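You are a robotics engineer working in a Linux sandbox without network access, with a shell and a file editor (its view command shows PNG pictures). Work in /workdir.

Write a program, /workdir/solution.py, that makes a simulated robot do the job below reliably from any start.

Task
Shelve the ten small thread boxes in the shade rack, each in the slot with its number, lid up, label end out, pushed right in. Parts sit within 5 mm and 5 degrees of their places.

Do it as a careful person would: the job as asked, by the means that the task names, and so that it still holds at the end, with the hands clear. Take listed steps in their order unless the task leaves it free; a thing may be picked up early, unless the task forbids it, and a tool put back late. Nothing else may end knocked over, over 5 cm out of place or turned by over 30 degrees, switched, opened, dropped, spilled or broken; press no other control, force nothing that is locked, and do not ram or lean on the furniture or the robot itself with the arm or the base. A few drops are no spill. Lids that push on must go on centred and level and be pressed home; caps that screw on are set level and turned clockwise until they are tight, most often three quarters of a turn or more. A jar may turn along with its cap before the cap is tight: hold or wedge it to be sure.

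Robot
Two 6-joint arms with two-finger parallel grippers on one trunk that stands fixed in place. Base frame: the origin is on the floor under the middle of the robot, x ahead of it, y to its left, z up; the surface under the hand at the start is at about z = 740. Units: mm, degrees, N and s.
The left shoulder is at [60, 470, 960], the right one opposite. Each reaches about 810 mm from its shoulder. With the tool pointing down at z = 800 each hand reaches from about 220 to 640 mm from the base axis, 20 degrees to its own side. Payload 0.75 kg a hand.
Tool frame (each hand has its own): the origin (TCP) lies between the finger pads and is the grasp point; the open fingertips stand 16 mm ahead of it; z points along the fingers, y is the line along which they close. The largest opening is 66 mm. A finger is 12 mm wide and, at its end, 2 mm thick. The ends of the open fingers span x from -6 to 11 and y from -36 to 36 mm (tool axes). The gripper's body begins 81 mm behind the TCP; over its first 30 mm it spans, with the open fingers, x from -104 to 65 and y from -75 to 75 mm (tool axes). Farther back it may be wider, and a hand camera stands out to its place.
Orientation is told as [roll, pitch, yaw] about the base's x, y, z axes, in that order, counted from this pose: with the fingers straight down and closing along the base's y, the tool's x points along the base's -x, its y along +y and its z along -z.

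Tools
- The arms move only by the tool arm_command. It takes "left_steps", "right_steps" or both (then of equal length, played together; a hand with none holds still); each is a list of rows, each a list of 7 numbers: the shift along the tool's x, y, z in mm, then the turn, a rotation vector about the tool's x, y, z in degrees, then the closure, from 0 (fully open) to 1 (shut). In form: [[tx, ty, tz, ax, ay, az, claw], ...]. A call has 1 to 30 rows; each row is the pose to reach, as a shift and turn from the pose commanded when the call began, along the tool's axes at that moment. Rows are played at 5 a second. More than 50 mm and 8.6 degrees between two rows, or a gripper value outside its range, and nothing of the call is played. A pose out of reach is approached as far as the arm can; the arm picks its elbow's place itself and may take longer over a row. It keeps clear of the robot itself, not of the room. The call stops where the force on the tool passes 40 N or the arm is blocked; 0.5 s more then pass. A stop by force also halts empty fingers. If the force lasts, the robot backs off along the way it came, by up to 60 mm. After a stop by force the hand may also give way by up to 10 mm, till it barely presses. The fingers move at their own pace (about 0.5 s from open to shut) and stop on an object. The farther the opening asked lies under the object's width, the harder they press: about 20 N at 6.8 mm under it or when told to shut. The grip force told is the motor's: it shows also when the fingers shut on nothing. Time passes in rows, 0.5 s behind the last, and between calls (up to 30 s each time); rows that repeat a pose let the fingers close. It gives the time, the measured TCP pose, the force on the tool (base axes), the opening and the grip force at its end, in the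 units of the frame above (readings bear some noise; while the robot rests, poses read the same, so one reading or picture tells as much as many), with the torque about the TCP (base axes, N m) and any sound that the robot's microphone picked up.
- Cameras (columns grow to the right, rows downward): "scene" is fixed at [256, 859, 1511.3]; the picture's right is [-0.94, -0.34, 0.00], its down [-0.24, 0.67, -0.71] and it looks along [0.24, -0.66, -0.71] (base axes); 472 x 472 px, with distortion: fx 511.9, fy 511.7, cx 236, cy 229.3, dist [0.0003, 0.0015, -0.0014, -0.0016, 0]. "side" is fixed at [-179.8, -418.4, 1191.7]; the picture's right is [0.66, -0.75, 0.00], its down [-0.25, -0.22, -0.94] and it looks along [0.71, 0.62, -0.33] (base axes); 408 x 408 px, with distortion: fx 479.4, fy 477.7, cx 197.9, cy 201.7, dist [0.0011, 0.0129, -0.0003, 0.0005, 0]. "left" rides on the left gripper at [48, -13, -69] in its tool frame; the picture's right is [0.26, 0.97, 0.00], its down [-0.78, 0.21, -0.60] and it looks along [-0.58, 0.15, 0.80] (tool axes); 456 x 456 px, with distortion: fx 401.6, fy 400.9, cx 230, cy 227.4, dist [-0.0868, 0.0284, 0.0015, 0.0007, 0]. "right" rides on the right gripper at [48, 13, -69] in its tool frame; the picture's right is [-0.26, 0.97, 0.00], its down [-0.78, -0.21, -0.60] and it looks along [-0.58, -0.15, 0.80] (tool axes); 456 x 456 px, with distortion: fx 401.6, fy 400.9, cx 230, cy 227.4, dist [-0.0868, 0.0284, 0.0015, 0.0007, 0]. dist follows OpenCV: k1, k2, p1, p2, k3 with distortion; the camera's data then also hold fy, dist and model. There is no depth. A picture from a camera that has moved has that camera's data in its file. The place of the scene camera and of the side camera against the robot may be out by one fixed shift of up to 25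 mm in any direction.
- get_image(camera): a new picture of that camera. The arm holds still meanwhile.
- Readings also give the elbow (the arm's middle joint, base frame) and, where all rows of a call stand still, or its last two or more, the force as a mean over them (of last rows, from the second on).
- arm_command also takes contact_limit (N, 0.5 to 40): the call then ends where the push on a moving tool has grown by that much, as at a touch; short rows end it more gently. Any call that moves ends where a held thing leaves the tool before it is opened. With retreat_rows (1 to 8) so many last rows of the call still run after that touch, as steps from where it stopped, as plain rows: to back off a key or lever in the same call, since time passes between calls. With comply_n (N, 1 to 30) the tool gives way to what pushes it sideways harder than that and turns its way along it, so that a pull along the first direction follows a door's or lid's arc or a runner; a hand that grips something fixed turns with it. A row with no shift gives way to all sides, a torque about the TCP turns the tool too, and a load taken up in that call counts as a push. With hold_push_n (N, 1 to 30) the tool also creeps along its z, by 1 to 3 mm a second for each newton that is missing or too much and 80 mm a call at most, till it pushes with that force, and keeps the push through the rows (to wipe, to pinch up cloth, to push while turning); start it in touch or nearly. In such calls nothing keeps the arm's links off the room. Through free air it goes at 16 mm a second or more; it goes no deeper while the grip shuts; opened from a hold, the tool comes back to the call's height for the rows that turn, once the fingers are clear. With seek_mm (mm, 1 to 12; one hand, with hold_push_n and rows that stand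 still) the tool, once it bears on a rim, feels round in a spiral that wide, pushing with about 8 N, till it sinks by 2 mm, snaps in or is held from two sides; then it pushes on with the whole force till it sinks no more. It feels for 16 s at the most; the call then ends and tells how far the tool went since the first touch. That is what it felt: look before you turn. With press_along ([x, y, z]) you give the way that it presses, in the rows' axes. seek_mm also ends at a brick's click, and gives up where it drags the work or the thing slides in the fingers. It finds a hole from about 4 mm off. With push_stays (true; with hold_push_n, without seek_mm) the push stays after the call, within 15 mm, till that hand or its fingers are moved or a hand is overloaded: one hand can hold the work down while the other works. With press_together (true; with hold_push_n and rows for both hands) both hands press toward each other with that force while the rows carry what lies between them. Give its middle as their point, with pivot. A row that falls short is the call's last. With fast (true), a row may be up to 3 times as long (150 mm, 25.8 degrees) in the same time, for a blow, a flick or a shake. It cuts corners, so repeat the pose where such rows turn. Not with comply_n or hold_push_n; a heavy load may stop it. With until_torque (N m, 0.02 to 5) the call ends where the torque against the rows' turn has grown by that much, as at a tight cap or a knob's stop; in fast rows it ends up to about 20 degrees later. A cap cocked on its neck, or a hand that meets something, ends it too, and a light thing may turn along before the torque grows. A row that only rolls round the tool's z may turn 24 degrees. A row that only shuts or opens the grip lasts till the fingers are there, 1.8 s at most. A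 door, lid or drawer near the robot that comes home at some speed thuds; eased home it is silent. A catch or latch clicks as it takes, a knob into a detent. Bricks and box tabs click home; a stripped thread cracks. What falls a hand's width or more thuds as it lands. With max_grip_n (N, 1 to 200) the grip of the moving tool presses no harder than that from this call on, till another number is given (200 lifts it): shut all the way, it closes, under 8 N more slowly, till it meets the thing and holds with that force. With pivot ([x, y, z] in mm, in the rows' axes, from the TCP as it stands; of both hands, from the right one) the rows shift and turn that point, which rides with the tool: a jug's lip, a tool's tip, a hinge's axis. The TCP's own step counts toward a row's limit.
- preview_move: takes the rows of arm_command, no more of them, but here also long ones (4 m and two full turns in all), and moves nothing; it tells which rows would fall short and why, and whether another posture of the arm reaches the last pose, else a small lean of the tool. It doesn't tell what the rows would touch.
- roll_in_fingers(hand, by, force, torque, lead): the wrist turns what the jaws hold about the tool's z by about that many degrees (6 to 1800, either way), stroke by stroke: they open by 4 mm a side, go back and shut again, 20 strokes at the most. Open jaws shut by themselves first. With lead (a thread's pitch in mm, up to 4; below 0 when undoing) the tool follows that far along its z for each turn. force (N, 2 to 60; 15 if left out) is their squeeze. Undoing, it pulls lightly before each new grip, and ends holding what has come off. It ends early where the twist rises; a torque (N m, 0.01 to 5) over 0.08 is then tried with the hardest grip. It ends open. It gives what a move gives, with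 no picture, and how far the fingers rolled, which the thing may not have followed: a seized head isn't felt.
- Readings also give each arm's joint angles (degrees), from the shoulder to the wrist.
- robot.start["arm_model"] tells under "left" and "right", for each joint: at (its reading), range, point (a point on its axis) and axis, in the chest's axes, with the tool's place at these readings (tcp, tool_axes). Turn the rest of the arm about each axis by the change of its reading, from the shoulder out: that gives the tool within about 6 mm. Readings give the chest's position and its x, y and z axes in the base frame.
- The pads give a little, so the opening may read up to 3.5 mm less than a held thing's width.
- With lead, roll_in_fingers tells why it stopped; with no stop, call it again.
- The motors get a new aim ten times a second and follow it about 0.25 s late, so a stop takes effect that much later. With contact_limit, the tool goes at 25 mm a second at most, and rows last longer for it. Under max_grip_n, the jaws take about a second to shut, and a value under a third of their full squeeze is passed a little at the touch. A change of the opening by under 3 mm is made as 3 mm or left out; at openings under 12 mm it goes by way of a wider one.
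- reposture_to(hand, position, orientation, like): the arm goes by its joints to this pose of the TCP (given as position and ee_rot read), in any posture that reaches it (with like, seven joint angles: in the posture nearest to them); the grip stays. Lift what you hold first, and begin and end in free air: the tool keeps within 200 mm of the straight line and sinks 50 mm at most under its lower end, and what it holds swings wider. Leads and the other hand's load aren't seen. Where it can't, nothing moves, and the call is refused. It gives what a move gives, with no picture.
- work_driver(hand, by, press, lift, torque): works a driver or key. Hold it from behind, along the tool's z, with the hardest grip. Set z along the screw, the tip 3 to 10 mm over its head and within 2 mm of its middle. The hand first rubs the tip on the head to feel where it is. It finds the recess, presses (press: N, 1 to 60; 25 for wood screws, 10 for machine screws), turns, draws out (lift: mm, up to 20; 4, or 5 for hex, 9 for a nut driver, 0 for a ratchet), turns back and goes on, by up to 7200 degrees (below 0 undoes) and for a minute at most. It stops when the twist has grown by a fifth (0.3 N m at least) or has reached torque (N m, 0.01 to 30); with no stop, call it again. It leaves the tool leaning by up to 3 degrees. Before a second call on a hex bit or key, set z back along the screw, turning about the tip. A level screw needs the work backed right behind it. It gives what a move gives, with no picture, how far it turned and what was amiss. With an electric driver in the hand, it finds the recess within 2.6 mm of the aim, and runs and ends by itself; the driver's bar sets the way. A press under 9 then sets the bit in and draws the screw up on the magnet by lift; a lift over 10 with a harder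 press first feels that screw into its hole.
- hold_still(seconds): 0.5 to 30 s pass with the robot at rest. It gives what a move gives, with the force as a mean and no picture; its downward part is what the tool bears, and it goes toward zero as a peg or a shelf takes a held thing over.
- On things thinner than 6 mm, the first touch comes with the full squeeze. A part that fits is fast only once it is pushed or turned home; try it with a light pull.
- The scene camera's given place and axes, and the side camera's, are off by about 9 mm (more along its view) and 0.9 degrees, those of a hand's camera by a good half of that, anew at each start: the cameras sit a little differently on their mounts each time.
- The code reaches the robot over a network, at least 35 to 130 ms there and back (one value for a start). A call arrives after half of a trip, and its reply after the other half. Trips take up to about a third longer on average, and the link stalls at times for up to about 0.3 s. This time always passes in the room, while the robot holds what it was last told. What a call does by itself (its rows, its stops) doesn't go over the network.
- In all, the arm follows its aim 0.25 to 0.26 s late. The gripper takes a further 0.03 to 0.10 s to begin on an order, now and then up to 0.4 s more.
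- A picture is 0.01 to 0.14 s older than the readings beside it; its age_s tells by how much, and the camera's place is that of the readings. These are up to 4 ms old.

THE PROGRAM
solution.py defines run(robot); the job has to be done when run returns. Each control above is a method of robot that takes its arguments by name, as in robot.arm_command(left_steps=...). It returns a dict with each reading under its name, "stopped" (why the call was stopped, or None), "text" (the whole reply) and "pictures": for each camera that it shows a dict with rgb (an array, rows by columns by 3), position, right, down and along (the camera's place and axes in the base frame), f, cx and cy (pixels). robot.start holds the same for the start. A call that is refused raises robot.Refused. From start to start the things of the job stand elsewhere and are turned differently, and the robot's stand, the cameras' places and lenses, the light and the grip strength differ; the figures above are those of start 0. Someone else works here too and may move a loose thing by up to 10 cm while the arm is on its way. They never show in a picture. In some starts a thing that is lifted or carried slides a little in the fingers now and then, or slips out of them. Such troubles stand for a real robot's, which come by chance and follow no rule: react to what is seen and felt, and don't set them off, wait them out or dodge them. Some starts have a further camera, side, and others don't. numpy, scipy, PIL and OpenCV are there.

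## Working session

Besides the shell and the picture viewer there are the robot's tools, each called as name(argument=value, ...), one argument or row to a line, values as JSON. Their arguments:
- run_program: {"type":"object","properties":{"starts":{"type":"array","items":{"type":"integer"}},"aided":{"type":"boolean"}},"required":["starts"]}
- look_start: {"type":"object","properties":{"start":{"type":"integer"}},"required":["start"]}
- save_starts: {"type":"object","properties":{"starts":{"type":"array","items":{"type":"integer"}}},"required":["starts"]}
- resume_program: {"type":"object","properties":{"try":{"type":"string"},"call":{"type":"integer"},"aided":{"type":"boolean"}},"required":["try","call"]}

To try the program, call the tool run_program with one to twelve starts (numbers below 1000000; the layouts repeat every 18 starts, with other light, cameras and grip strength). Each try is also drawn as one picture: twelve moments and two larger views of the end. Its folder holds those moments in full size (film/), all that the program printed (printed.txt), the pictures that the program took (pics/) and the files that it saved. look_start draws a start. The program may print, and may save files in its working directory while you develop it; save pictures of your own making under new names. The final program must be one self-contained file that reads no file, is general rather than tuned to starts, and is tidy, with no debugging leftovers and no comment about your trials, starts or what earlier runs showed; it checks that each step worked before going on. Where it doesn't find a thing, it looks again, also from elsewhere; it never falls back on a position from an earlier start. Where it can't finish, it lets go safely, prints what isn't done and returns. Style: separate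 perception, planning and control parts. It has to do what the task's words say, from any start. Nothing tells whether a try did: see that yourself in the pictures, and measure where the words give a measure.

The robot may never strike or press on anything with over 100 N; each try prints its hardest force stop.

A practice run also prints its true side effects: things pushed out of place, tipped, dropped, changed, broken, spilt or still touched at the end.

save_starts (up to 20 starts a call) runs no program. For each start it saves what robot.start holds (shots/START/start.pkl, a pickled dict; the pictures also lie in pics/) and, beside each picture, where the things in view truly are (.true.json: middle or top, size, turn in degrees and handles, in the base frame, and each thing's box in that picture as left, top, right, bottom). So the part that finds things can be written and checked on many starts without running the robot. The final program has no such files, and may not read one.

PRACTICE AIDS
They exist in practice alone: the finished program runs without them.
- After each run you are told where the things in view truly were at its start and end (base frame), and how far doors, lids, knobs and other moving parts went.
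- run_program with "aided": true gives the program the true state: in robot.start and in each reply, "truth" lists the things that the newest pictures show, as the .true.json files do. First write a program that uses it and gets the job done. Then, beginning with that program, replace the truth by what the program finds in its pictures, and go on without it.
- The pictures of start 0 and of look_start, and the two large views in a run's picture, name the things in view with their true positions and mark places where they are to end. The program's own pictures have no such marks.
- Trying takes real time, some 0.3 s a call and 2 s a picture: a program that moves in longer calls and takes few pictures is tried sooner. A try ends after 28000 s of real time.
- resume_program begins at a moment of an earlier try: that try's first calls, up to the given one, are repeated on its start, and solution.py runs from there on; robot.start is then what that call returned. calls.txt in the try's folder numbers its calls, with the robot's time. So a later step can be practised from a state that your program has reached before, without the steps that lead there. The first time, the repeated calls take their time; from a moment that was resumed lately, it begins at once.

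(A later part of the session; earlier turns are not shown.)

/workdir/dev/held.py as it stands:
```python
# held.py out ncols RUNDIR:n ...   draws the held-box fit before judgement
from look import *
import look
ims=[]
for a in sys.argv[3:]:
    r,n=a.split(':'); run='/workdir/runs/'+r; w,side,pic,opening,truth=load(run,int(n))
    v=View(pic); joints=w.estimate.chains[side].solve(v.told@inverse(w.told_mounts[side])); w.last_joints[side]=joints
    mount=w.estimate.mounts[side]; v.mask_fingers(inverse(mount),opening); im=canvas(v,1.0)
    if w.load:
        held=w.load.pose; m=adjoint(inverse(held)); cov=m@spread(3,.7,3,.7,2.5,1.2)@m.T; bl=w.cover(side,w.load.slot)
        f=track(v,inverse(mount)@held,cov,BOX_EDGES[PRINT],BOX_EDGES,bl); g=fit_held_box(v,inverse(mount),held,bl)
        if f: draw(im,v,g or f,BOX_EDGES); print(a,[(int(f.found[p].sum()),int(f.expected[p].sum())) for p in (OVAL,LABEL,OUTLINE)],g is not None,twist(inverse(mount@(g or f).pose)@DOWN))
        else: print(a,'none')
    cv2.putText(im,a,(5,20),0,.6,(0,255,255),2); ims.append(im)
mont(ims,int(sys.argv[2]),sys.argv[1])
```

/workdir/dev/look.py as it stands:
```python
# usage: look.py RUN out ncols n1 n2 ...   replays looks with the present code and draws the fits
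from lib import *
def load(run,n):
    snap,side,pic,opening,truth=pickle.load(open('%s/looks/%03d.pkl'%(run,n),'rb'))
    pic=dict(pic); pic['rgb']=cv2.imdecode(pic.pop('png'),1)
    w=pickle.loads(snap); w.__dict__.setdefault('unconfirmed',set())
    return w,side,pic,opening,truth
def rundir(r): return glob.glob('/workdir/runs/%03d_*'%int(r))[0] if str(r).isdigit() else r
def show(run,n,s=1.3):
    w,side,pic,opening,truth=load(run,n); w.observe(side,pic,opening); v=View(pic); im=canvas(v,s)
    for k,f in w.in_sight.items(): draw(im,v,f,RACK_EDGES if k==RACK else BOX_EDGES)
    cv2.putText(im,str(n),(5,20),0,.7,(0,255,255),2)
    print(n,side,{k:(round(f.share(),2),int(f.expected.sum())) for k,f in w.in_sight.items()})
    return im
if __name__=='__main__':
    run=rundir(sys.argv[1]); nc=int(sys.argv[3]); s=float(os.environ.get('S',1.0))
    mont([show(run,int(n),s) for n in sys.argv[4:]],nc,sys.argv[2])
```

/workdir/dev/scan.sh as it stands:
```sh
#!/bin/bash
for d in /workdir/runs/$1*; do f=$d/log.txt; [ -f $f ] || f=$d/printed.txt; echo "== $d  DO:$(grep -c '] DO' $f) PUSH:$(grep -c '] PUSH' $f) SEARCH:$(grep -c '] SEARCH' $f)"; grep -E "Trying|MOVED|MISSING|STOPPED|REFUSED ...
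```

run_program(
  starts=[12,13,14,15,16,17,18,19,20,21,22,23],
)

```text
start 12: the program ran to its end; ended at 874 s after 435 calls; force stops 0; side effects: none; picture: runs/010_start12/film.png
truly, at the start (base frame, mm): small thread box middle [390.0, -127.0, 767.0], turned -90.0 degrees; small thread box middle [452.0, 500.0, 767.0], turned -95.0 degrees; small thread box middle [550.0, -65.0, 767.0], turned -91.0 degrees; small thread box middle [383.0, 254.0, 767.0], turned -136.0 degrees; small thread box middle [429.0, 37.0, 767.0], turned -62.0 degrees; small thread box middle [525.0, 348.0, 767.0], turned 85.0 degrees; small thread box middle [583.0, -168.0, 767.0], turned 110.0 degrees; small thread box middle [390.0, 407.0, 767.0], turned -90.0 degrees; small thread box middle [395.0, -209.0, 767.0], turned 91.0 degrees; small thread box middle [566.0, 478.0, 767.0], turned 170.0 degrees; shade rack middle [584.0, 140.0, 821.0], turned -90.0 degrees
truly, at the end (base frame, mm): small thread box middle [595.0, 253.0, 867.0], turned -90.0 degrees; small thread box middle [595.0, 195.0, 867.0], turned -90.0 degrees; small thread box middle [595.0, 140.0, 867.0], turned -90.0 degrees; small thread box middle [595.0, 84.0, 867.0], turned -90.0 degrees; small thread box middle [595.0, 29.0, 867.0], turned -90.0 degrees; small thread box middle [595.0, 252.0, 801.0], turned -90.0 degrees; small thread box middle [595.0, 196.0, 801.0], turned -90.0 degrees; small thread box middle [595.0, 141.0, 801.0], turned -90.0 degrees; small thread box middle [595.0, 84.0, 801.0], turned -90.0 degrees; small thread box middle [595.0, 27.0, 801.0], turned -90.0 degrees; orange banded cone middle [365.0, 577.0, 787.0], turned 70.0 degrees; purple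 banded cone middle [443.0, 577.0, 787.0], turned -150.0 degrees; pink banded cone middle [365.0, 655.0, 787.0], turned 0.0 degrees; teal banded cone middle [443.0, 655.0, 787.0], turned 140.0 degrees; knurled nut middle [555.0, -600.0, 825.0], turned -90.0 degrees; new drive wheel middle [535.0, -480.0, 768.0], turned 0.0 degrees

start 13: the program ran to its end; ended at 706 s after 375 calls; force stops 0; side effects: none; picture: runs/010_start13/film.png
truly, at the start (base frame, mm): small thread box middle [390.0, -27.0, 767.0], turned -90.0 degrees; small thread box middle [395.0, 589.0, 767.0], turned -89.0 degrees; small thread box middle [550.0, 35.0, 767.0], turned -91.0 degrees; small thread box middle [331.0, 363.0, 767.0], turned -5.0 degrees; small thread box middle [428.0, 86.0, 767.0], turned -156.0 degrees; small thread box middle [550.0, 445.0, 767.0], turned 89.0 degrees; small thread box middle [550.0, -50.0, 767.0], turned -89.0 degrees; small thread box middle [390.0, 507.0, 767.0], turned -90.0 degrees; small thread box middle [395.0, -109.0, 767.0], turned 91.0 degrees; small thread box middle [559.0, 565.0, 767.0], turned 170.0 degrees; new drive wheel middle [535.0, -380.0, 768.0], turned 0.0 degrees; peg block middle [535.0, -380.0, 753.0], turned -90.0 degrees; shade rack middle [584.0, 240.0, 821.0], turned -90.0 degrees
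truly, at the end (base frame, mm): small thread box middle [595.0, 353.0, 867.0], turned -90.0 degrees; small thread box middle [595.0, 297.0, 867.0], turned -90.0 degrees; small thread box middle [595.0, 241.0, 867.0], turned -90.0 degrees; small thread box middle [595.0, 183.0, 867.0], turned -90.0 degrees; small thread box middle [595.0, 128.0, 867.0], turned -90.0 degrees; small thread box middle [595.0, 353.0, 801.0], turned -90.0 degrees; small thread box middle [595.0, 297.0, 801.0], turned -90.0 degrees; small thread box middle [595.0, 240.0, 801.0], turned -90.0 degrees; small thread box middle [595.0, 184.0, 801.0], turned -90.0 degrees; small thread box middle [595.0, 127.0, 801.0], turned -90.0 degrees; knurled nut middle [555.0, -500.0, 825.0], turned -90.0 degrees; orange banded cone middle [365.0, 677.0, 787.0], turned 70.0 degrees; cracked drive wheel middle [555.0, -500.0, 809.0], turned 0.0 degrees; purple banded cone middle [443.0, 677.0, 787.0], turned -150.0 degrees; new drive wheel middle [535.0, -380.0, 768.0], turned 0.0 degrees; bobbin winder middle [555.0, -550.0, 790.0], turned -90.0 degrees

start 14: the program ran to its end; ended at 833 s after 448 calls; force stops 0; side effects: none; picture: runs/010_start14/film.png
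truly, at the start (base frame, mm): small thread box middle [390.0, -77.0, 767.0], turned -90.0 degrees; small thread box middle [395.0, 539.0, 767.0], turned -89.0 degrees; small thread box middle [581.0, -12.0, 767.0], turned 90.0 degrees; small thread box middle [373.0, 270.0, 767.0], turned 59.0 degrees; small thread box middle [365.0, 111.0, 767.0], turned 7.0 degrees; small thread box middle [550.0, 395.0, 767.0], turned 89.0 degrees; small thread box middle [550.0, -100.0, 767.0], turned -89.0 degrees; small thread box middle [390.0, 457.0, 767.0], turned -90.0 degrees; small thread box middle [355.0, -170.0, 767.0], turned 77.0 degrees; small thread box middle [550.0, 480.0, 767.0], turned -89.0 degrees; shade rack middle [584.0, 190.0, 821.0], turned -90.0 degrees; shade rack board middle [585.0, 190.0, 743.0], turned -90.0 degrees
truly, at the end (base frame, mm): small thread box middle [595.0, 303.0, 867.0], turned -90.0 degrees; small thread box middle [595.0, 247.0, 867.0], turned -90.0 degrees; small thread box middle [595.0, 191.0, 867.0], turned -90.0 degrees; small thread box middle [595.0, 133.0, 867.0], turned -90.0 degrees; small thread box middle [595.0, 78.0, 867.0], turned -90.0 degrees; small thread box middle [595.0, 302.0, 801.0], turned -90.0 degrees; small thread box middle [595.0, 246.0, 801.0], turned -90.0 degrees; small thread box middle [595.0, 189.0, 801.0], turned -90.0 degrees; small thread box middle [595.0, 135.0, 801.0], turned -90.0 degrees; small thread box middle [595.0, 79.0, 801.0], turned -90.0 degrees; orange banded cone middle [365.0, 627.0, 787.0], turned 70.0 degrees; purple banded cone middle [443.0, 627.0, 787.0], turned -150.0 degrees; knurled nut middle [555.0, -550.0, 825.0], turned -90.0 degrees; cracked drive wheel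 middle [555.0, -550.0, 809.0], turned 0.0 degrees; pink banded cone middle [365.0, 705.0, 787.0], turned 0.0 degrees; new drive wheel middle [535.0, -430.0, 768.0], turned 0.0 degrees
Trying again: the box slid in the fingers.
Trying again: the box slid in the fingers.
Trying again: the box slid in the fingers.

start 15: the program ran to its end; ended at 719 s after 379 calls; force stops 0; side effects: none; picture: runs/010_start15/film.png
truly, at the start (base frame, mm): small thread box middle [340.0, -27.0, 767.0], turned -90.0 degrees; small thread box middle [345.0, 589.0, 767.0], turned -89.0 degrees; small thread box middle [500.0, 35.0, 767.0], turned -91.0 degrees; small thread box middle [340.0, 425.0, 767.0], turned -91.0 degrees; small thread box middle [336.0, 110.0, 767.0], turned 97.0 degrees; small thread box middle [500.0, 445.0, 767.0], turned 89.0 degrees; small thread box middle [500.0, -50.0, 767.0], turned -89.0 degrees; small thread box middle [340.0, 507.0, 767.0], turned -90.0 degrees; small thread box middle [345.0, -109.0, 767.0], turned 91.0 degrees; small thread box middle [500.0, 530.0, 767.0], turned -89.0 degrees; shade rack middle [534.0, 240.0, 821.0], turned -90.0 degrees; shade rack board middle [535.0, 240.0, 743.0], turned -90.0 degrees; new drive wheel middle [485.0, -380.0, 768.0], turned 0.0 degrees; leaflet middle [734.0, 240.0, 879.0], turned -90.0 degrees; peg block middle [485.0, -380.0, 753.0], turned -90.0 degrees
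truly, at the end (base frame, mm): small thread box middle [545.0, 353.0, 867.0], turned -90.0 degrees; small thread box middle [545.0, 296.0, 867.0], turned -90.0 degrees; small thread box middle [545.0, 239.0, 867.0], turned -90.0 degrees; small thread box middle [545.0, 183.0, 867.0], turned -90.0 degrees; small thread box middle [545.0, 129.0, 867.0], turned -90.0 degrees; small thread box middle [545.0, 352.0, 801.0], turned -90.0 degrees; small thread box middle [545.0, 295.0, 801.0], turned -90.0 degrees; small thread box middle [545.0, 239.0, 801.0], turned -90.0 degrees; small thread box middle [545.0, 183.0, 801.0], turned -90.0 degrees; small thread box middle [545.0, 127.0, 801.0], turned -90.0 degrees; knurled nut middle [505.0, -500.0, 825.0], turned -90.0 degrees; cracked drive wheel middle [505.0, -500.0, 809.0], turned 0.0 degrees; orange banded cone middle [315.0, 677.0, 787.0], turned 70.0 degrees; purple banded cone middle [393.0, 677.0, 787.0], turned -150.0 degrees; new drive wheel middle [485.0, -380.0, 768.0], turned 0.0 degrees; bobbin winder middle [505.0, -550.0, 790.0], turned -90.0 degrees
Trying again: things are not where they were.

start 16: the program ran to its end; ended at 717 s after 388 calls; force stops 0; side effects: none; picture: runs/010_start16/film.png
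truly, at the start (base frame, mm): small thread box middle [340.0, -27.0, 767.0], turned -90.0 degrees; small thread box middle [345.0, 589.0, 767.0], turned -89.0 degrees; small thread box middle [500.0, 35.0, 767.0], turned -91.0 degrees; small thread box middle [368.0, 363.0, 767.0], turned -95.0 degrees; small thread box middle [364.0, 115.0, 767.0], turned 173.0 degrees; small thread box middle [500.0, 445.0, 767.0], turned 89.0 degrees; small thread box middle [492.0, -90.0, 767.0], turned 136.0 degrees; small thread box middle [261.0, 470.0, 767.0], turned -1.0 degrees; small thread box middle [345.0, -109.0, 767.0], turned 91.0 degrees; small thread box middle [500.0, 530.0, 767.0], turned -89.0 degrees; shade rack middle [534.0, 240.0, 821.0], turned -90.0 degrees; shade rack board middle [535.0, 240.0, 743.0], turned -90.0 degrees
truly, at the end (base frame, mm): small thread box middle [545.0, 353.0, 867.0], turned -90.0 degrees; small thread box middle [545.0, 297.0, 867.0], turned -90.0 degrees; small thread box middle [545.0, 241.0, 867.0], turned -90.0 degrees; small thread box middle [545.0, 185.0, 867.0], turned -90.0 degrees; small thread box middle [545.0, 129.0, 867.0], turned -90.0 degrees; small thread box middle [545.0, 351.0, 801.0], turned -90.0 degrees; small thread box middle [545.0, 295.0, 801.0], turned -90.0 degrees; small thread box middle [545.0, 241.0, 801.0], turned -90.0 degrees; small thread box middle [545.0, 184.0, 801.0], turned -90.0 degrees; small thread box middle [545.0, 128.0, 801.0], turned -90.0 degrees; knurled nut middle [505.0, -500.0, 825.0], turned -90.0 degrees; cracked drive wheel middle [505.0, -500.0, 809.0], turned 0.0 degrees; orange banded cone middle [315.0, 677.0, 787.0], turned 70.0 degrees; purple banded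 cone middle [393.0, 677.0, 787.0], turned -150.0 degrees; new drive wheel middle [485.0, -380.0, 768.0], turned 0.0 degrees; bobbin winder middle [505.0, -550.0, 790.0], turned -90.0 degrees

start 17: the program ran to its end; ended at 783 s after 384 calls; force stops 0; side effects: none; picture: runs/010_start17/film.png
truly, at the start (base frame, mm): small thread box middle [390.0, -77.0, 767.0], turned -90.0 degrees; small thread box middle [395.0, 539.0, 767.0], turned -89.0 degrees; small thread box middle [550.0, -15.0, 767.0], turned -91.0 degrees; small thread box middle [429.0, 288.0, 767.0], turned 21.0 degrees; small thread box middle [396.0, 85.0, 767.0], turned 103.0 degrees; small thread box middle [550.0, 395.0, 767.0], turned 89.0 degrees; small thread box middle [550.0, -100.0, 767.0], turned -89.0 degrees; small thread box middle [389.0, 434.0, 767.0], turned 145.0 degrees; small thread box middle [350.0, -155.0, 767.0], turned -100.0 degrees; small thread box middle [551.0, 500.0, 767.0], turned 153.0 degrees; shade rack middle [584.0, 190.0, 821.0], turned -90.0 degrees; shade rack board middle [585.0, 190.0, 743.0], turned -90.0 degrees; new drive wheel middle [535.0, -430.0, 768.0], turned 0.0 degrees
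truly, at the end (base frame, mm): small thread box middle [595.0, 303.0, 867.0], turned -90.0 degrees; small thread box middle [595.0, 247.0, 867.0], turned -90.0 degrees; small thread box middle [595.0, 191.0, 867.0], turned -90.0 degrees; small thread box middle [595.0, 135.0, 867.0], turned -90.0 degrees; small thread box middle [595.0, 79.0, 867.0], turned -90.0 degrees; small thread box middle [595.0, 303.0, 801.0], turned -90.0 degrees; small thread box middle [595.0, 246.0, 801.0], turned -90.0 degrees; small thread box middle [595.0, 189.0, 801.0], turned -90.0 degrees; small thread box middle [595.0, 135.0, 801.0], turned -90.0 degrees; small thread box middle [595.0, 79.0, 801.0], turned -90.0 degrees; orange banded cone middle [365.0, 627.0, 787.0], turned 70.0 degrees; purple banded cone middle [443.0, 627.0, 787.0], turned -150.0 degrees; knurled nut middle [555.0, -550.0, 825.0], turned -90.0 degrees; pink banded cone middle [365.0, 705.0, 787.0], turned 0.0 degrees; cracked drive wheel middle [555.0, -550.0, 809.0], turned 0.0 degrees; new drive wheel middle [535.0, -430.0, 768.0], turned 0.0 degrees
Trying again: things are not where they were.

start 18: the program ran to its end; ended at 718 s after 378 calls; force stops 0; side effects: none; picture: runs/010_start18/film.png
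truly, at the start (base frame, mm): small thread box middle [346.0, -81.0, 767.0], turned -97.0 degrees; small thread box middle [395.0, 539.0, 767.0], turned -89.0 degrees; small thread box middle [550.0, -15.0, 767.0], turned -91.0 degrees; small thread box middle [371.0, 300.0, 767.0], turned -155.0 degrees; small thread box middle [370.0, 69.0, 767.0], turned 14.0 degrees; small thread box middle [550.0, 395.0, 767.0], turned 89.0 degrees; small thread box middle [569.0, -120.0, 767.0], turned -131.0 degrees; small thread box middle [390.0, 457.0, 767.0], turned -90.0 degrees; small thread box middle [395.0, -159.0, 767.0], turned 91.0 degrees; small thread box middle [519.0, 514.0, 767.0], turned -160.0 degrees; shade rack middle [584.0, 190.0, 821.0], turned -90.0 degrees; new drive wheel middle [535.0, -430.0, 768.0], turned 0.0 degrees
truly, at the end (base frame, mm): small thread box middle [595.0, 303.0, 867.0], turned -90.0 degrees; small thread box middle [595.0, 246.0, 867.0], turned -90.0 degrees; small thread box middle [595.0, 190.0, 867.0], turned -90.0 degrees; small thread box middle [595.0, 133.0, 867.0], turned -90.0 degrees; small thread box middle [595.0, 78.0, 867.0], turned -90.0 degrees; small thread box middle [595.0, 303.0, 801.0], turned -90.0 degrees; small thread box middle [595.0, 247.0, 801.0], turned -90.0 degrees; small thread box middle [595.0, 190.0, 801.0], turned -90.0 degrees; small thread box middle [595.0, 134.0, 801.0], turned -90.0 degrees; small thread box middle [594.0, 78.0, 801.0], turned -90.0 degrees; orange banded cone middle [365.0, 627.0, 787.0], turned 70.0 degrees; purple banded cone middle [443.0, 627.0, 787.0], turned -150.0 degrees; knurled nut middle [555.0, -550.0, 825.0], turned -90.0 degrees; cracked drive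 wheel middle [555.0, -550.0, 809.0], turned 0.0 degrees; pink banded cone middle [365.0, 705.0, 787.0], turned 0.0 degrees; new drive wheel middle [535.0, -430.0, 768.0], turned 0.0 degrees
Trying again: the box slipped out.

start 19: the program ran to its end; ended at 672 s after 379 calls; force stops 0; side effects: none; picture: runs/010_start19/film.png
truly, at the start (base frame, mm): small thread box middle [390.0, 23.0, 767.0], turned -90.0 degrees; small thread box middle [454.0, 629.0, 767.0], turned -97.0 degrees; small thread box middle [550.0, 85.0, 767.0], turned -91.0 degrees; small thread box middle [338.0, 426.0, 767.0], turned 26.0 degrees; small thread box middle [332.0, 161.0, 767.0], turned -37.0 degrees; small thread box middle [565.0, 505.0, 767.0], turned -93.0 degrees; small thread box middle [550.0, 0.0, 767.0], turned -89.0 degrees; small thread box middle [390.0, 557.0, 767.0], turned -90.0 degrees; small thread box middle [395.0, -59.0, 767.0], turned 91.0 degrees; small thread box middle [561.0, 613.0, 767.0], turned -6.0 degrees; shade rack middle [584.0, 290.0, 821.0], turned -90.0 degrees; shade rack board middle [585.0, 290.0, 743.0], turned -90.0 degrees
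truly, at the end (base frame, mm): small thread box middle [595.0, 402.0, 867.0], turned -90.0 degrees; small thread box middle [595.0, 346.0, 867.0], turned -90.0 degrees; small thread box middle [595.0, 291.0, 867.0], turned -90.0 degrees; small thread box middle [595.0, 235.0, 867.0], turned -90.0 degrees; small thread box middle [595.0, 179.0, 867.0], turned -90.0 degrees; small thread box middle [595.0, 403.0, 801.0], turned -90.0 degrees; small thread box middle [595.0, 347.0, 801.0], turned -90.0 degrees; small thread box middle [595.0, 289.0, 801.0], turned -90.0 degrees; small thread box middle [595.0, 235.0, 801.0], turned -90.0 degrees; small thread box middle [595.0, 178.0, 801.0], turned -90.0 degrees; knurled nut middle [555.0, -450.0, 825.0], turned -90.0 degrees; cracked drive wheel middle [555.0, -450.0, 809.0], turned 0.0 degrees; orange banded cone middle [365.0, 727.0, 787.0], turned 70.0 degrees; bobbin winder middle [555.0, -500.0, 790.0], turned -90.0 degrees; new drive wheel middle [535.0, -330.0, 768.0], turned 0.0 degrees; purple banded cone middle [443.0, 727.0, 787.0], turned -150.0 degrees
Trying again: the box slipped out.

start 20: the program ran to its end; ended at 711 s after 375 calls; force stops 0; side effects: none; picture: runs/010_start20/film.png
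truly, at the start (base frame, mm): small thread box middle [390.0, -77.0, 767.0], turned -90.0 degrees; small thread box middle [343.0, 539.0, 767.0], turned -98.0 degrees; small thread box middle [550.0, -15.0, 767.0], turned -91.0 degrees; small thread box middle [340.0, 322.0, 767.0], turned -83.0 degrees; small thread box middle [341.0, 54.0, 767.0], turned -83.0 degrees; small thread box middle [550.0, 395.0, 767.0], turned 89.0 degrees; small thread box middle [529.0, -121.0, 767.0], turned -43.0 degrees; small thread box middle [359.0, 450.0, 767.0], turned 101.0 degrees; small thread box middle [413.0, -180.0, 767.0], turned -16.0 degrees; small thread box middle [550.0, 480.0, 767.0], turned -89.0 degrees; shade rack middle [584.0, 190.0, 821.0], turned -90.0 degrees; shade rack board middle [585.0, 190.0, 743.0], turned -90.0 degrees
truly, at the end (base frame, mm): small thread box middle [595.0, 302.0, 867.0], turned -90.0 degrees; small thread box middle [595.0, 247.0, 867.0], turned -90.0 degrees; small thread box middle [595.0, 190.0, 867.0], turned -90.0 degrees; small thread box middle [595.0, 133.0, 867.0], turned -90.0 degrees; small thread box middle [595.0, 77.0, 867.0], turned -90.0 degrees; small thread box middle [595.0, 302.0, 801.0], turned -90.0 degrees; small thread box middle [595.0, 245.0, 801.0], turned -90.0 degrees; small thread box middle [595.0, 190.0, 801.0], turned -90.0 degrees; small thread box middle [595.0, 133.0, 801.0], turned -90.0 degrees; small thread box middle [595.0, 79.0, 801.0], turned -90.0 degrees; orange banded cone middle [365.0, 627.0, 787.0], turned 70.0 degrees; purple banded cone middle [443.0, 627.0, 787.0], turned -150.0 degrees; knurled nut middle [555.0, -550.0, 825.0], turned -90.0 degrees; pink banded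 cone middle [365.0, 705.0, 787.0], turned 0.0 degrees; cracked drive wheel middle [555.0, -550.0, 809.0], turned 0.0 degrees; new drive wheel middle [535.0, -430.0, 768.0], turned 0.0 degrees

start 21: the program ran to its end; ended at 760 s after 398 calls; force stops 0; side effects: none; picture: runs/010_start21/film.png
truly, at the start (base frame, mm): small thread box middle [440.0, -27.0, 767.0], turned -90.0 degrees; small thread box middle [445.0, 589.0, 767.0], turned -89.0 degrees; small thread box middle [600.0, 35.0, 767.0], turned -91.0 degrees; small thread box middle [402.0, 350.0, 767.0], turned 175.0 degrees; small thread box middle [402.0, 110.0, 767.0], turned -65.0 degrees; small thread box middle [600.0, 445.0, 767.0], turned 89.0 degrees; small thread box middle [566.0, -71.0, 767.0], turned -159.0 degrees; small thread box middle [392.0, 485.0, 767.0], turned -115.0 degrees; small thread box middle [394.0, -120.0, 767.0], turned 78.0 degrees; small thread box middle [615.0, 533.0, 767.0], turned 84.0 degrees
truly, at the end (base frame, mm): small thread box middle [645.0, 352.0, 867.0], turned -90.0 degrees; small thread box middle [645.0, 297.0, 867.0], turned -90.0 degrees; small thread box middle [645.0, 240.0, 867.0], turned -90.0 degrees; small thread box middle [645.0, 184.0, 867.0], turned -90.0 degrees; small thread box middle [645.0, 129.0, 867.0], turned -90.0 degrees; small thread box middle [645.0, 351.0, 801.0], turned -90.0 degrees; small thread box middle [645.0, 295.0, 801.0], turned -90.0 degrees; small thread box middle [645.0, 240.0, 801.0], turned -90.0 degrees; small thread box middle [645.0, 184.0, 801.0], turned -90.0 degrees; small thread box middle [645.0, 128.0, 801.0], turned -90.0 degrees; orange banded cone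 middle [415.0, 677.0, 787.0], turned 70.0 degrees; knurled nut middle [605.0, -500.0, 825.0], turned -90.0 degrees; purple banded cone middle [493.0, 677.0, 787.0], turned -150.0 degrees; cracked drive wheel middle [605.0, -500.0, 809.0], turned 0.0 degrees; pink banded cone middle [415.0, 755.0, 787.0], turned 0.0 degrees; new drive wheel middle [585.0, -380.0, 768.0], turned 0.0 degrees
Trying again: the box slipped out.

start 22: the program ran to its end; ended at 821 s after 436 calls; force stops 0; side effects: none; picture: runs/010_start22/film.png
truly, at the start (base frame, mm): small thread box middle [390.0, 23.0, 767.0], turned -90.0 degrees; small thread box middle [398.0, 652.0, 767.0], turned -88.0 degrees; small thread box middle [529.0, 69.0, 767.0], turned 177.0 degrees; small thread box middle [420.0, 392.0, 767.0], turned 37.0 degrees; small thread box middle [446.0, 197.0, 767.0], turned -14.0 degrees; small thread box middle [550.0, 495.0, 767.0], turned 89.0 degrees; small thread box middle [582.0, -40.0, 767.0], turned -98.0 degrees; small thread box middle [390.0, 557.0, 767.0], turned -90.0 degrees; small thread box middle [395.0, -59.0, 767.0], turned 91.0 degrees; small thread box middle [561.0, 633.0, 767.0], turned 122.0 degrees; shade rack middle [584.0, 290.0, 821.0], turned -90.0 degrees; new drive wheel middle [535.0, -330.0, 768.0], turned 0.0 degrees; peg block middle [535.0, -330.0, 753.0], turned -90.0 degrees; shade rack board middle [585.0, 290.0, 743.0], turned -90.0 degrees
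truly, at the end (base frame, mm): small thread box middle [595.0, 402.0, 867.0], turned -90.0 degrees; small thread box middle [595.0, 347.0, 867.0], turned -90.0 degrees; small thread box middle [595.0, 291.0, 867.0], turned -90.0 degrees; small thread box middle [595.0, 235.0, 867.0], turned -90.0 degrees; small thread box middle [595.0, 179.0, 867.0], turned -90.0 degrees; small thread box middle [595.0, 403.0, 801.0], turned -90.0 degrees; small thread box middle [595.0, 347.0, 801.0], turned -90.0 degrees; small thread box middle [595.0, 291.0, 801.0], turned -90.0 degrees; small thread box middle [595.0, 234.0, 801.0], turned -90.0 degrees; small thread box middle [595.0, 179.0, 801.0], turned -90.0 degrees; knurled nut middle [555.0, -450.0, 825.0], turned -90.0 degrees; cracked drive wheel middle [555.0, -450.0, 809.0], turned 0.0 degrees; orange banded cone middle [365.0, 727.0, 787.0], turned 70.0 degrees; bobbin winder middle [555.0, -500.0, 790.0], turned -90.0 degrees; purple banded cone middle [443.0, 727.0, 787.0], turned -150.0 degrees; new drive wheel middle [535.0, -330.0, 768.0], turned 0.0 degrees
Trying again: the box cannot be shelved as it is held.
Trying again: the box slid in the fingers.

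start 23: the program ran to its end; ended at 824 s after 430 calls; force stops 0; side effects: none; picture: runs/010_start23/film.png
truly, at the start (base frame, mm): small thread box middle [340.0, -27.0, 767.0], turned -90.0 degrees; small thread box middle [345.0, 589.0, 767.0], turned -89.0 degrees; small thread box middle [500.0, 35.0, 767.0], turned -91.0 degrees; small thread box middle [337.0, 388.0, 767.0], turned -100.0 degrees; small thread box middle [352.0, 97.0, 767.0], turned 32.0 degrees; small thread box middle [500.0, 445.0, 767.0], turned 89.0 degrees; small thread box middle [504.0, -93.0, 767.0], turned -35.0 degrees; small thread box middle [366.0, 506.0, 767.0], turned -86.0 degrees; small thread box middle [341.0, -122.0, 767.0], turned 58.0 degrees; small thread box middle [500.0, 530.0, 767.0], turned -89.0 degrees; shade rack middle [534.0, 240.0, 821.0], turned -90.0 degrees; shade rack board middle [535.0, 240.0, 743.0], turned -90.0 degrees; new drive wheel middle [485.0, -380.0, 768.0], turned 0.0 degrees; peg block middle [485.0, -380.0, 753.0], turned -90.0 degrees; knurled nut middle [505.0, -500.0, 825.0], turned -90.0 degrees
truly, at the end (base frame, mm): small thread box middle [545.0, 351.0, 867.0], turned -90.0 degrees; small thread box middle [545.0, 296.0, 867.0], turned -90.0 degrees; small thread box middle [545.0, 241.0, 867.0], turned -90.0 degrees; small thread box middle [545.0, 184.0, 867.0], turned -90.0 degrees; small thread box middle [545.0, 127.0, 867.0], turned -90.0 degrees; small thread box middle [545.0, 352.0, 801.0], turned -90.0 degrees; small thread box middle [545.0, 297.0, 801.0], turned -90.0 degrees; small thread box middle [545.0, 241.0, 801.0], turned -90.0 degrees; small thread box middle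 [545.0, 185.0, 801.0], turned -90.0 degrees; small thread box middle [545.0, 128.0, 801.0], turned -90.0 degrees; knurled nut middle [505.0, -500.0, 825.0], turned -90.0 degrees; cracked drive wheel middle [505.0, -500.0, 809.0], turned 0.0 degrees; orange banded cone middle [315.0, 677.0, 787.0], turned 70.0 degrees; purple banded cone middle [393.0, 677.0, 787.0], turned -150.0 degrees; new drive wheel middle [485.0, -380.0, 768.0], turned 0.0 degrees; bobbin winder middle [505.0, -550.0, 790.0], turned -90.0 degrees
Trying again: the box slipped out.
Trying again: things are not where they were.
Trying again: the box slid in the fingers.
```

```bash
cd /workdir/dev; sed -i 's/Trying|MOVED/Trying|viewpoint|MOVED/' scan.sh; W=130 N=30 ./scan.sh 010 | grep -vE "look [0-9] |look 1[01] |TEXT" | sed 's/arm_command stopped in//; s/; the commanded pose.*//'
```

```text
== /workdir/runs/010_start12  DO:17 PUSH:10 SEARCH:0
[122 230] look 41 l MOVED 00[ 1.4 1.1 4.1 -0.3 -1.1 -0.5] 
[171 344] look 55 r MOVED 10[ 1. -0.1 3.8 0.3 -0.1 0.4] 
== /workdir/runs/010_start13  DO:13 PUSH:10 SEARCH:0
== /workdir/runs/010_start14  DO:18 PUSH:10 SEARCH:0
[365 689] look 112 r held [ 42. -0. 3. 64.5 -0. 168. ] False 
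[370 696] SAY Trying again: the box slid in the fingers.
[379 708] look 116 r held [ 42. -0. 9. 64.5 -0. 168. ] False 
[384 715] look 117 r MOVED 12[-0.9 -0.1 3.6 0.4 0.2 0.4] 
[384 715] SAY Trying again: the box slid in the fingers.
[392 726] look 120 r held [ 34. -0. 10. 55.6 -0. 171.2] False 
[397 736] SAY Trying again: the box slid in the fingers.
== /workdir/runs/010_start15  DO:14 PUSH:10 SEARCH:1
[34 72] look 13 l MISSING {(1, 4)}
[34 72] SAY Trying again: things are not where they were.
[37 81] look 14 l MOVED 14[-31.2 -73.4 0.1 0.1 0. 0.5] 
[341 646] look 105 l MOVED 00[ 0.6 -0.7 3.2 0.6 -0.4 0.4] 
== /workdir/runs/010_start16  DO:14 PUSH:10 SEARCH:0
[354 655] look 107 l MOVED 02[ 1. -1.3 3.6 -0.1 -0.3 -0. ] 
== /workdir/runs/010_start17  DO:14 PUSH:10 SEARCH:1
[37 73] look 14 l MISSING {(1, 4)}
[39 75] SAY Trying again: things are not where they were.
[42 84] look 16 l MOVED 14[-11.2 -70.8 0.1 0.1 -0.1 -0.5] 
== /workdir/runs/010_start18  DO:14 PUSH:10 SEARCH:1
[78 145] look 26 l MOVED 14[-0.9 -0.5 3.6 -0.1 -0.1 0.1] 
[146 272] STOPPED  row 6 (left hand): the held thing left the tool
[147 273] SAY Trying again: the box slipped out.
[150 278] look 47 l MOVED 11[ -5.1 -0.9 -54.4 -0.1 0.4 -0.4] 
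== /workdir/runs/010_start19  DO:12 PUSH:10 SEARCH:1
[70 132] STOPPED  row 21 (left hand): the held thing left the tool
[71 133] SAY Trying again: the box slipped out.
[74 138] look 24 l MOVED 13[ -36.6 3.1 -115.4 0.4 0. 19.4] 
== /workdir/runs/010_start20  DO:13 PUSH:10 SEARCH:0
[76 132] look 26 l MOVED 13[ 0.1 -1.3 4.2 0.1 -0.1 0.1] 
== /workdir/runs/010_start21  DO:15 PUSH:10 SEARCH:1
[52 104] look 19 l MOVED 13[-0.6 -0.7 3.3 -0.2 0.1 0.2] 
[294 557] STOPPED  row 8 (left hand): the held thing left the tool
[295 557] SAY Trying again: the box slipped out.
[298 563] look 92 l MOVED 00[ 1.8 1.1 -59.2 -0.1 0.5 0.4] 
[363 692] look 111 r MOVED 01[ 3. -2.4 0.6 -0.3 -0.5 -0.1] 
== /workdir/runs/010_start22  DO:16 PUSH:10 SEARCH:0
[67 132] SAY Trying again: the box cannot be shelved as it is held.
[67 132] PUT_LOAD_ASIDE 
[379 718] look 111 r held [-14. 0. 9. 0. -42. 0.] False 
[384 726] SAY Trying again: the box slid in the fingers.
== /workdir/runs/010_start23  DO:17 PUSH:10 SEARCH:2
[40 78] STOPPED  row 8 (left hand): the held thing left the tool
[41 79] SAY Trying again: the box slipped out.
[44 85] look 16 l MOVED 13[ -46. 34.9 -103. -0.1 0.2 2.8] 
[154 276] look 50 l MISSING {(1, 1)}
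[154 276] SAY Trying again: things are not where they were.
[156 280] look 51 l MOVED 11[-40.1 -88.9 0. 0. -0. -0.1] 
[275 504] SAY Trying again: the box slid in the fingers.
[294 554] look 90 r MOVED 03[ 4.3 -2.5 1.1 -1.2 -1. -0.1] 
```

```bash
cd /workdir/dev; python held.py ../v/a.png 4 010_start14:112 010_start14:116 010_start14:120 010_start22:111; grep -E "DO|held|Trying" ../runs/010_start14/log.txt | grep -A12 "^\[35[0-9]" | cut -c1-220 | head -14;  grep -E "DO|held|Trying|nose" ../runs/010_start22/log.txt | sed -n 8,16p | cut -c1-220; grep -B14 -A6 "left the tool; the commanded pose is now the measured one$" ../runs/010_start19/log.txt ../runs/010_start23/log.txt -h | cut -c1-200 | grep -v "look.*dtool.*]   $"
```

```text
010_start14:112 none
010_start14:116 none
010_start14:120 [(11, 36), (0, 0), (10, 37)] False [  34.1    -5.92    8.92  -52.      1.53 -167.44]
010_start22:111 none
[355 668] DO ('right', (1, 2), '52', array([-42.,   3.,  42.,   0., 180.]), array([ 581.5,  -12.8,  767.1,   -0.3,   -0.1, -179.8]), array([429.4, -20.7, -80.2]))
[365 689] look 112 r dtool [-0.  -0.1 -0.1] held [ 42.   -0.    3.   64.5  -0.  168. ] False  
[370 696] SAY Trying again: the box slid in the fingers.
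[370 696] DO ('right', (1, 2), '61', array([-42.,   9.,  42.,   0., 180.]), array([579.8, -10.8, 767.4,   0.2,   0.5, 180. ]), array([429.5, -20.7, -80.2]))
[379 708] look 116 r dtool [-0.  -0.  -0.1] held [ 42.   -0.    9.   64.5  -0.  168. ] False  
[384 715] SAY Trying again: the box slid in the fingers.
[384 715] DO ('right', (1, 2), '64', array([-34.,  10.,  36.,  12., 180.]), array([ 580. ,  -10.6,  767.2,   -0.2,   -0.5, -179.6]), array([429.5, -20.7, -80.2]))
[392 726] look 120 r dtool [ 0. -0.  0.] held [ 34.   -0.   10.   55.6  -0.  171.2] False  
[397 736] SAY Trying again: the box slid in the fingers.
[397 736] DO ('right', (1, 2), '68', array([-42.,  16.,  42.,   0., 180.]), array([579.4, -11.3, 767.5,   0.2,   0.2, 179. ]), array([429.5, -20.6, -80.2]))
[406 748] look 124 r 12:0.96/55 dtool [ 0. -0. -0.] held [  42.5    0.1   16.8  -64.    -0.6 -167.5] True  
[410 764] look 125 r 12:1.00/53 11:0.98/61 dtool [-0.7  0.5  0.3] held [  42.4    0.1   16.8  -64.2   -0.6 -167.6] True  
[415 772] DO ('left', (1, 2), '1', array([-34.,   3.,  12.,   0.,   0.]), array([430.7, -19.9, 767.2,   0.3,  -0.9, -80.3]), None)
[43 84]     nose [-22.   -0.1   4.4] rpy [-0.1 -0.2 -0. ]
[54 105] DO ('left', (1, 3), '4', array([-34.,   3.,   0.,   0.,   0.]), array([416.1, 389.5, 767.1,  -0. ,   0.2, 127.1]), None)
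[64 123] look 22 l 13:0.97/116 dtool [0. 0. 0.] held [-32.2  -0.    0.7   0.3  -0.2   0.2] True  
[67 132] look 23 l 13:0.93/116 dtool [ 0.1 -0.1  0.1] held [-32.2  -0.    0.6   0.3  -0.2   0.2] True  
[67 132]     nose [-64.3   2.3  17.4] rpy [0.2 0.  0.4]
[67 132] SAY Trying again: the box cannot be shelved as it is held.
[69 138] look 24 l 13:0.90/116 rack:1.00/25 dtool [0.  0.2 0.2] held [-32.2   0.    0.6   0.4  -0.3   0.2] True  
[74 146] DO ('left', (1, 3), '2', array([-34.,   3.,  18.,   0.,   0.]), array([394.6, 229.3, 767.5,   0.2,   0.4,  60.3]), None)
[82 157] look 28 l 13:0.97/142 rack:1.00/53 04:1.00/52 11:0.98/88 dtool [-0.  -0.1 -0.1] held [-33.7  -0.    1.5   0.5 -20.2   0.3] True  
[55 98] PUSH ((1, 4), array([-44.4,   0.9,   0. ,   0.1,   0.2,   0.2]))
[57 105]   mv l 15.0 [462. 177. 882.] err [-0.8 -0.2  2. ] w 27.8
[58 108]   mv l 10.0 [521. 176. 879.] err [-1.1 -0.3 -0.7] w 27.8
[59 110]   mv l 22.0 [463. 175. 903.] err [-0.1 -1.7  0.9] w 27.8
[61 111]   offset [-1.2  1.  -0.  -0.   0.3  0.2]
[61 111] DO ('left', (1, 3), '1', array([-34.,   3.,  12.,   0.,   0.]), array([336. , 425. , 767. ,  -0. ,   0.1, 115.7]), None)
[62 118]   mv l 34.0 [353. 391. 843.] err [-0.5  2.   0.3] w 65.9
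[64 120]   mv l 22.0 [351. 395. 809.] err [-0.3  0.6  1.1] w 65.9
[66 122]   mv l 10.0 [350. 396. 770.] err [-0.5  1.2  0. ] w 65.9
[68 126]   mv l 15.0 [350. 395. 832.] err [ 0.3 -0.8 -1.3] w 48.9
[69 126] look 23 l 13:1.00/148 dtool [-0.   0.   0.1] held [-34.3   0.    2.2   0.3 -12.    0.2] True  
[70 132] STOPPED arm_command stopped in row 21 (left hand): the held thing left the tool; the commanded pose is now the measured one
[70 132] TEXT ['stopped in row 21 (left hand): the held thing left the tool; the commanded pose is now the measured one']
[71 133] SAY Trying again: the box slipped out.
[71 133] SEARCH (1, 3)
[72 136]   mv l 34.0 [ 383.  251. 1031.] err [-0.3  1.  -2.4] w 0.0
[74 138] look 24 l rack:0.99/556 14:0.98/133 13:1.00/98 dtool [ 0.1 -0.3  0.1]  MOVED 13[ -36.6    3.1 -115.4    0.4    0.    19.4] 
[74 138] DO ('left', (1, 3), '5', array([-34.,   3.,   0.,   0.,   0.]), array([401.1, 270.4, 766.9,  -0. ,   0. ,  46.3]), None)
--
[26 49]   mv l 34.0 [ 299.  470. 1071.] err [-0.9  0.3  0.7] w 66.0
[27 54]   mv r 34.0 [ 295.  -35. 1021.] err [-0.7  1.2  0. ] w 66.0
[28 54] look 11 r 12:0.96/134 01:1.00/126 03:0.98/119 10:0.95/98 dtool [ 3.6  2.7 -3.3]  MOVED 12[-1.5 -3.3  0.1 -0.  -0.  -0.2] 
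[29 56]   mv r 34.0 [ 390.  -38. 1000.] err [ 2.  -0.9  0.2] w 66.0
[30 56] DO ('left', (1, 3), '2', array([-34.,   3.,   6.,   0.,   0.]), array([338.6, 389. , 766.8,  -0. ,   0. ,  -9.5]), None)
[31 63]   mv r 34.0 [ 299. -469. 1069.] err [-1.4  0.6 -0.6] w 66.0
[32 66]   mv l 34.0 [305. 395. 843.] err [-0.8  0.1  0.5] w 66.0
[34 68]   mv l 22.0 [305. 394. 809.] err [ 0.3 -0.4  1.3] w 66.0
[36 71]   mv l 10.0 [306. 394. 770.] err [ 1.  -0.7  0.5] w 66.0
[38 75]   mv l 15.0 [306. 393. 835.] err [ 0.7 -1.1  1. ] w 48.8
[39 75] look 15 l 13:0.97/151 rack:1.00/41 00:1.00/53 dtool [-0.1 -0.1  0. ] held [-33.2  -0.    3.    0.1  -6.   -0.7] True  
[40 78] STOPPED arm_command stopped in row 8 (left hand): the held thing left the tool; the commanded pose is now the measured one
[40 78] TEXT ['stopped in row 8 (left hand): the held thing left the tool; the commanded pose is now the measured one']
[41 79] SAY Trying again: the box slipped out.
[41 79] SEARCH (1, 3)
[42 82]   mv l 34.0 [ 323.  271. 1031.] err [-0.4  0.4 -0.1] w 0.0
[44 85] look 16 l rack:1.00/469 00:0.97/108 14:1.00/58 13:1.00/126 dtool [-0.  -0.6  0.3]  MOVED 13[ -46.    34.9 -103.    -0.1    0.2    2.8] 
[44 85] DO ('left', (1, 2), '3', array([-34.,   3.,  18.,   0.,   0.]), array([502.9,  35.9, 767.1,  -0. ,   0.1,  -0.6]), None)
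```

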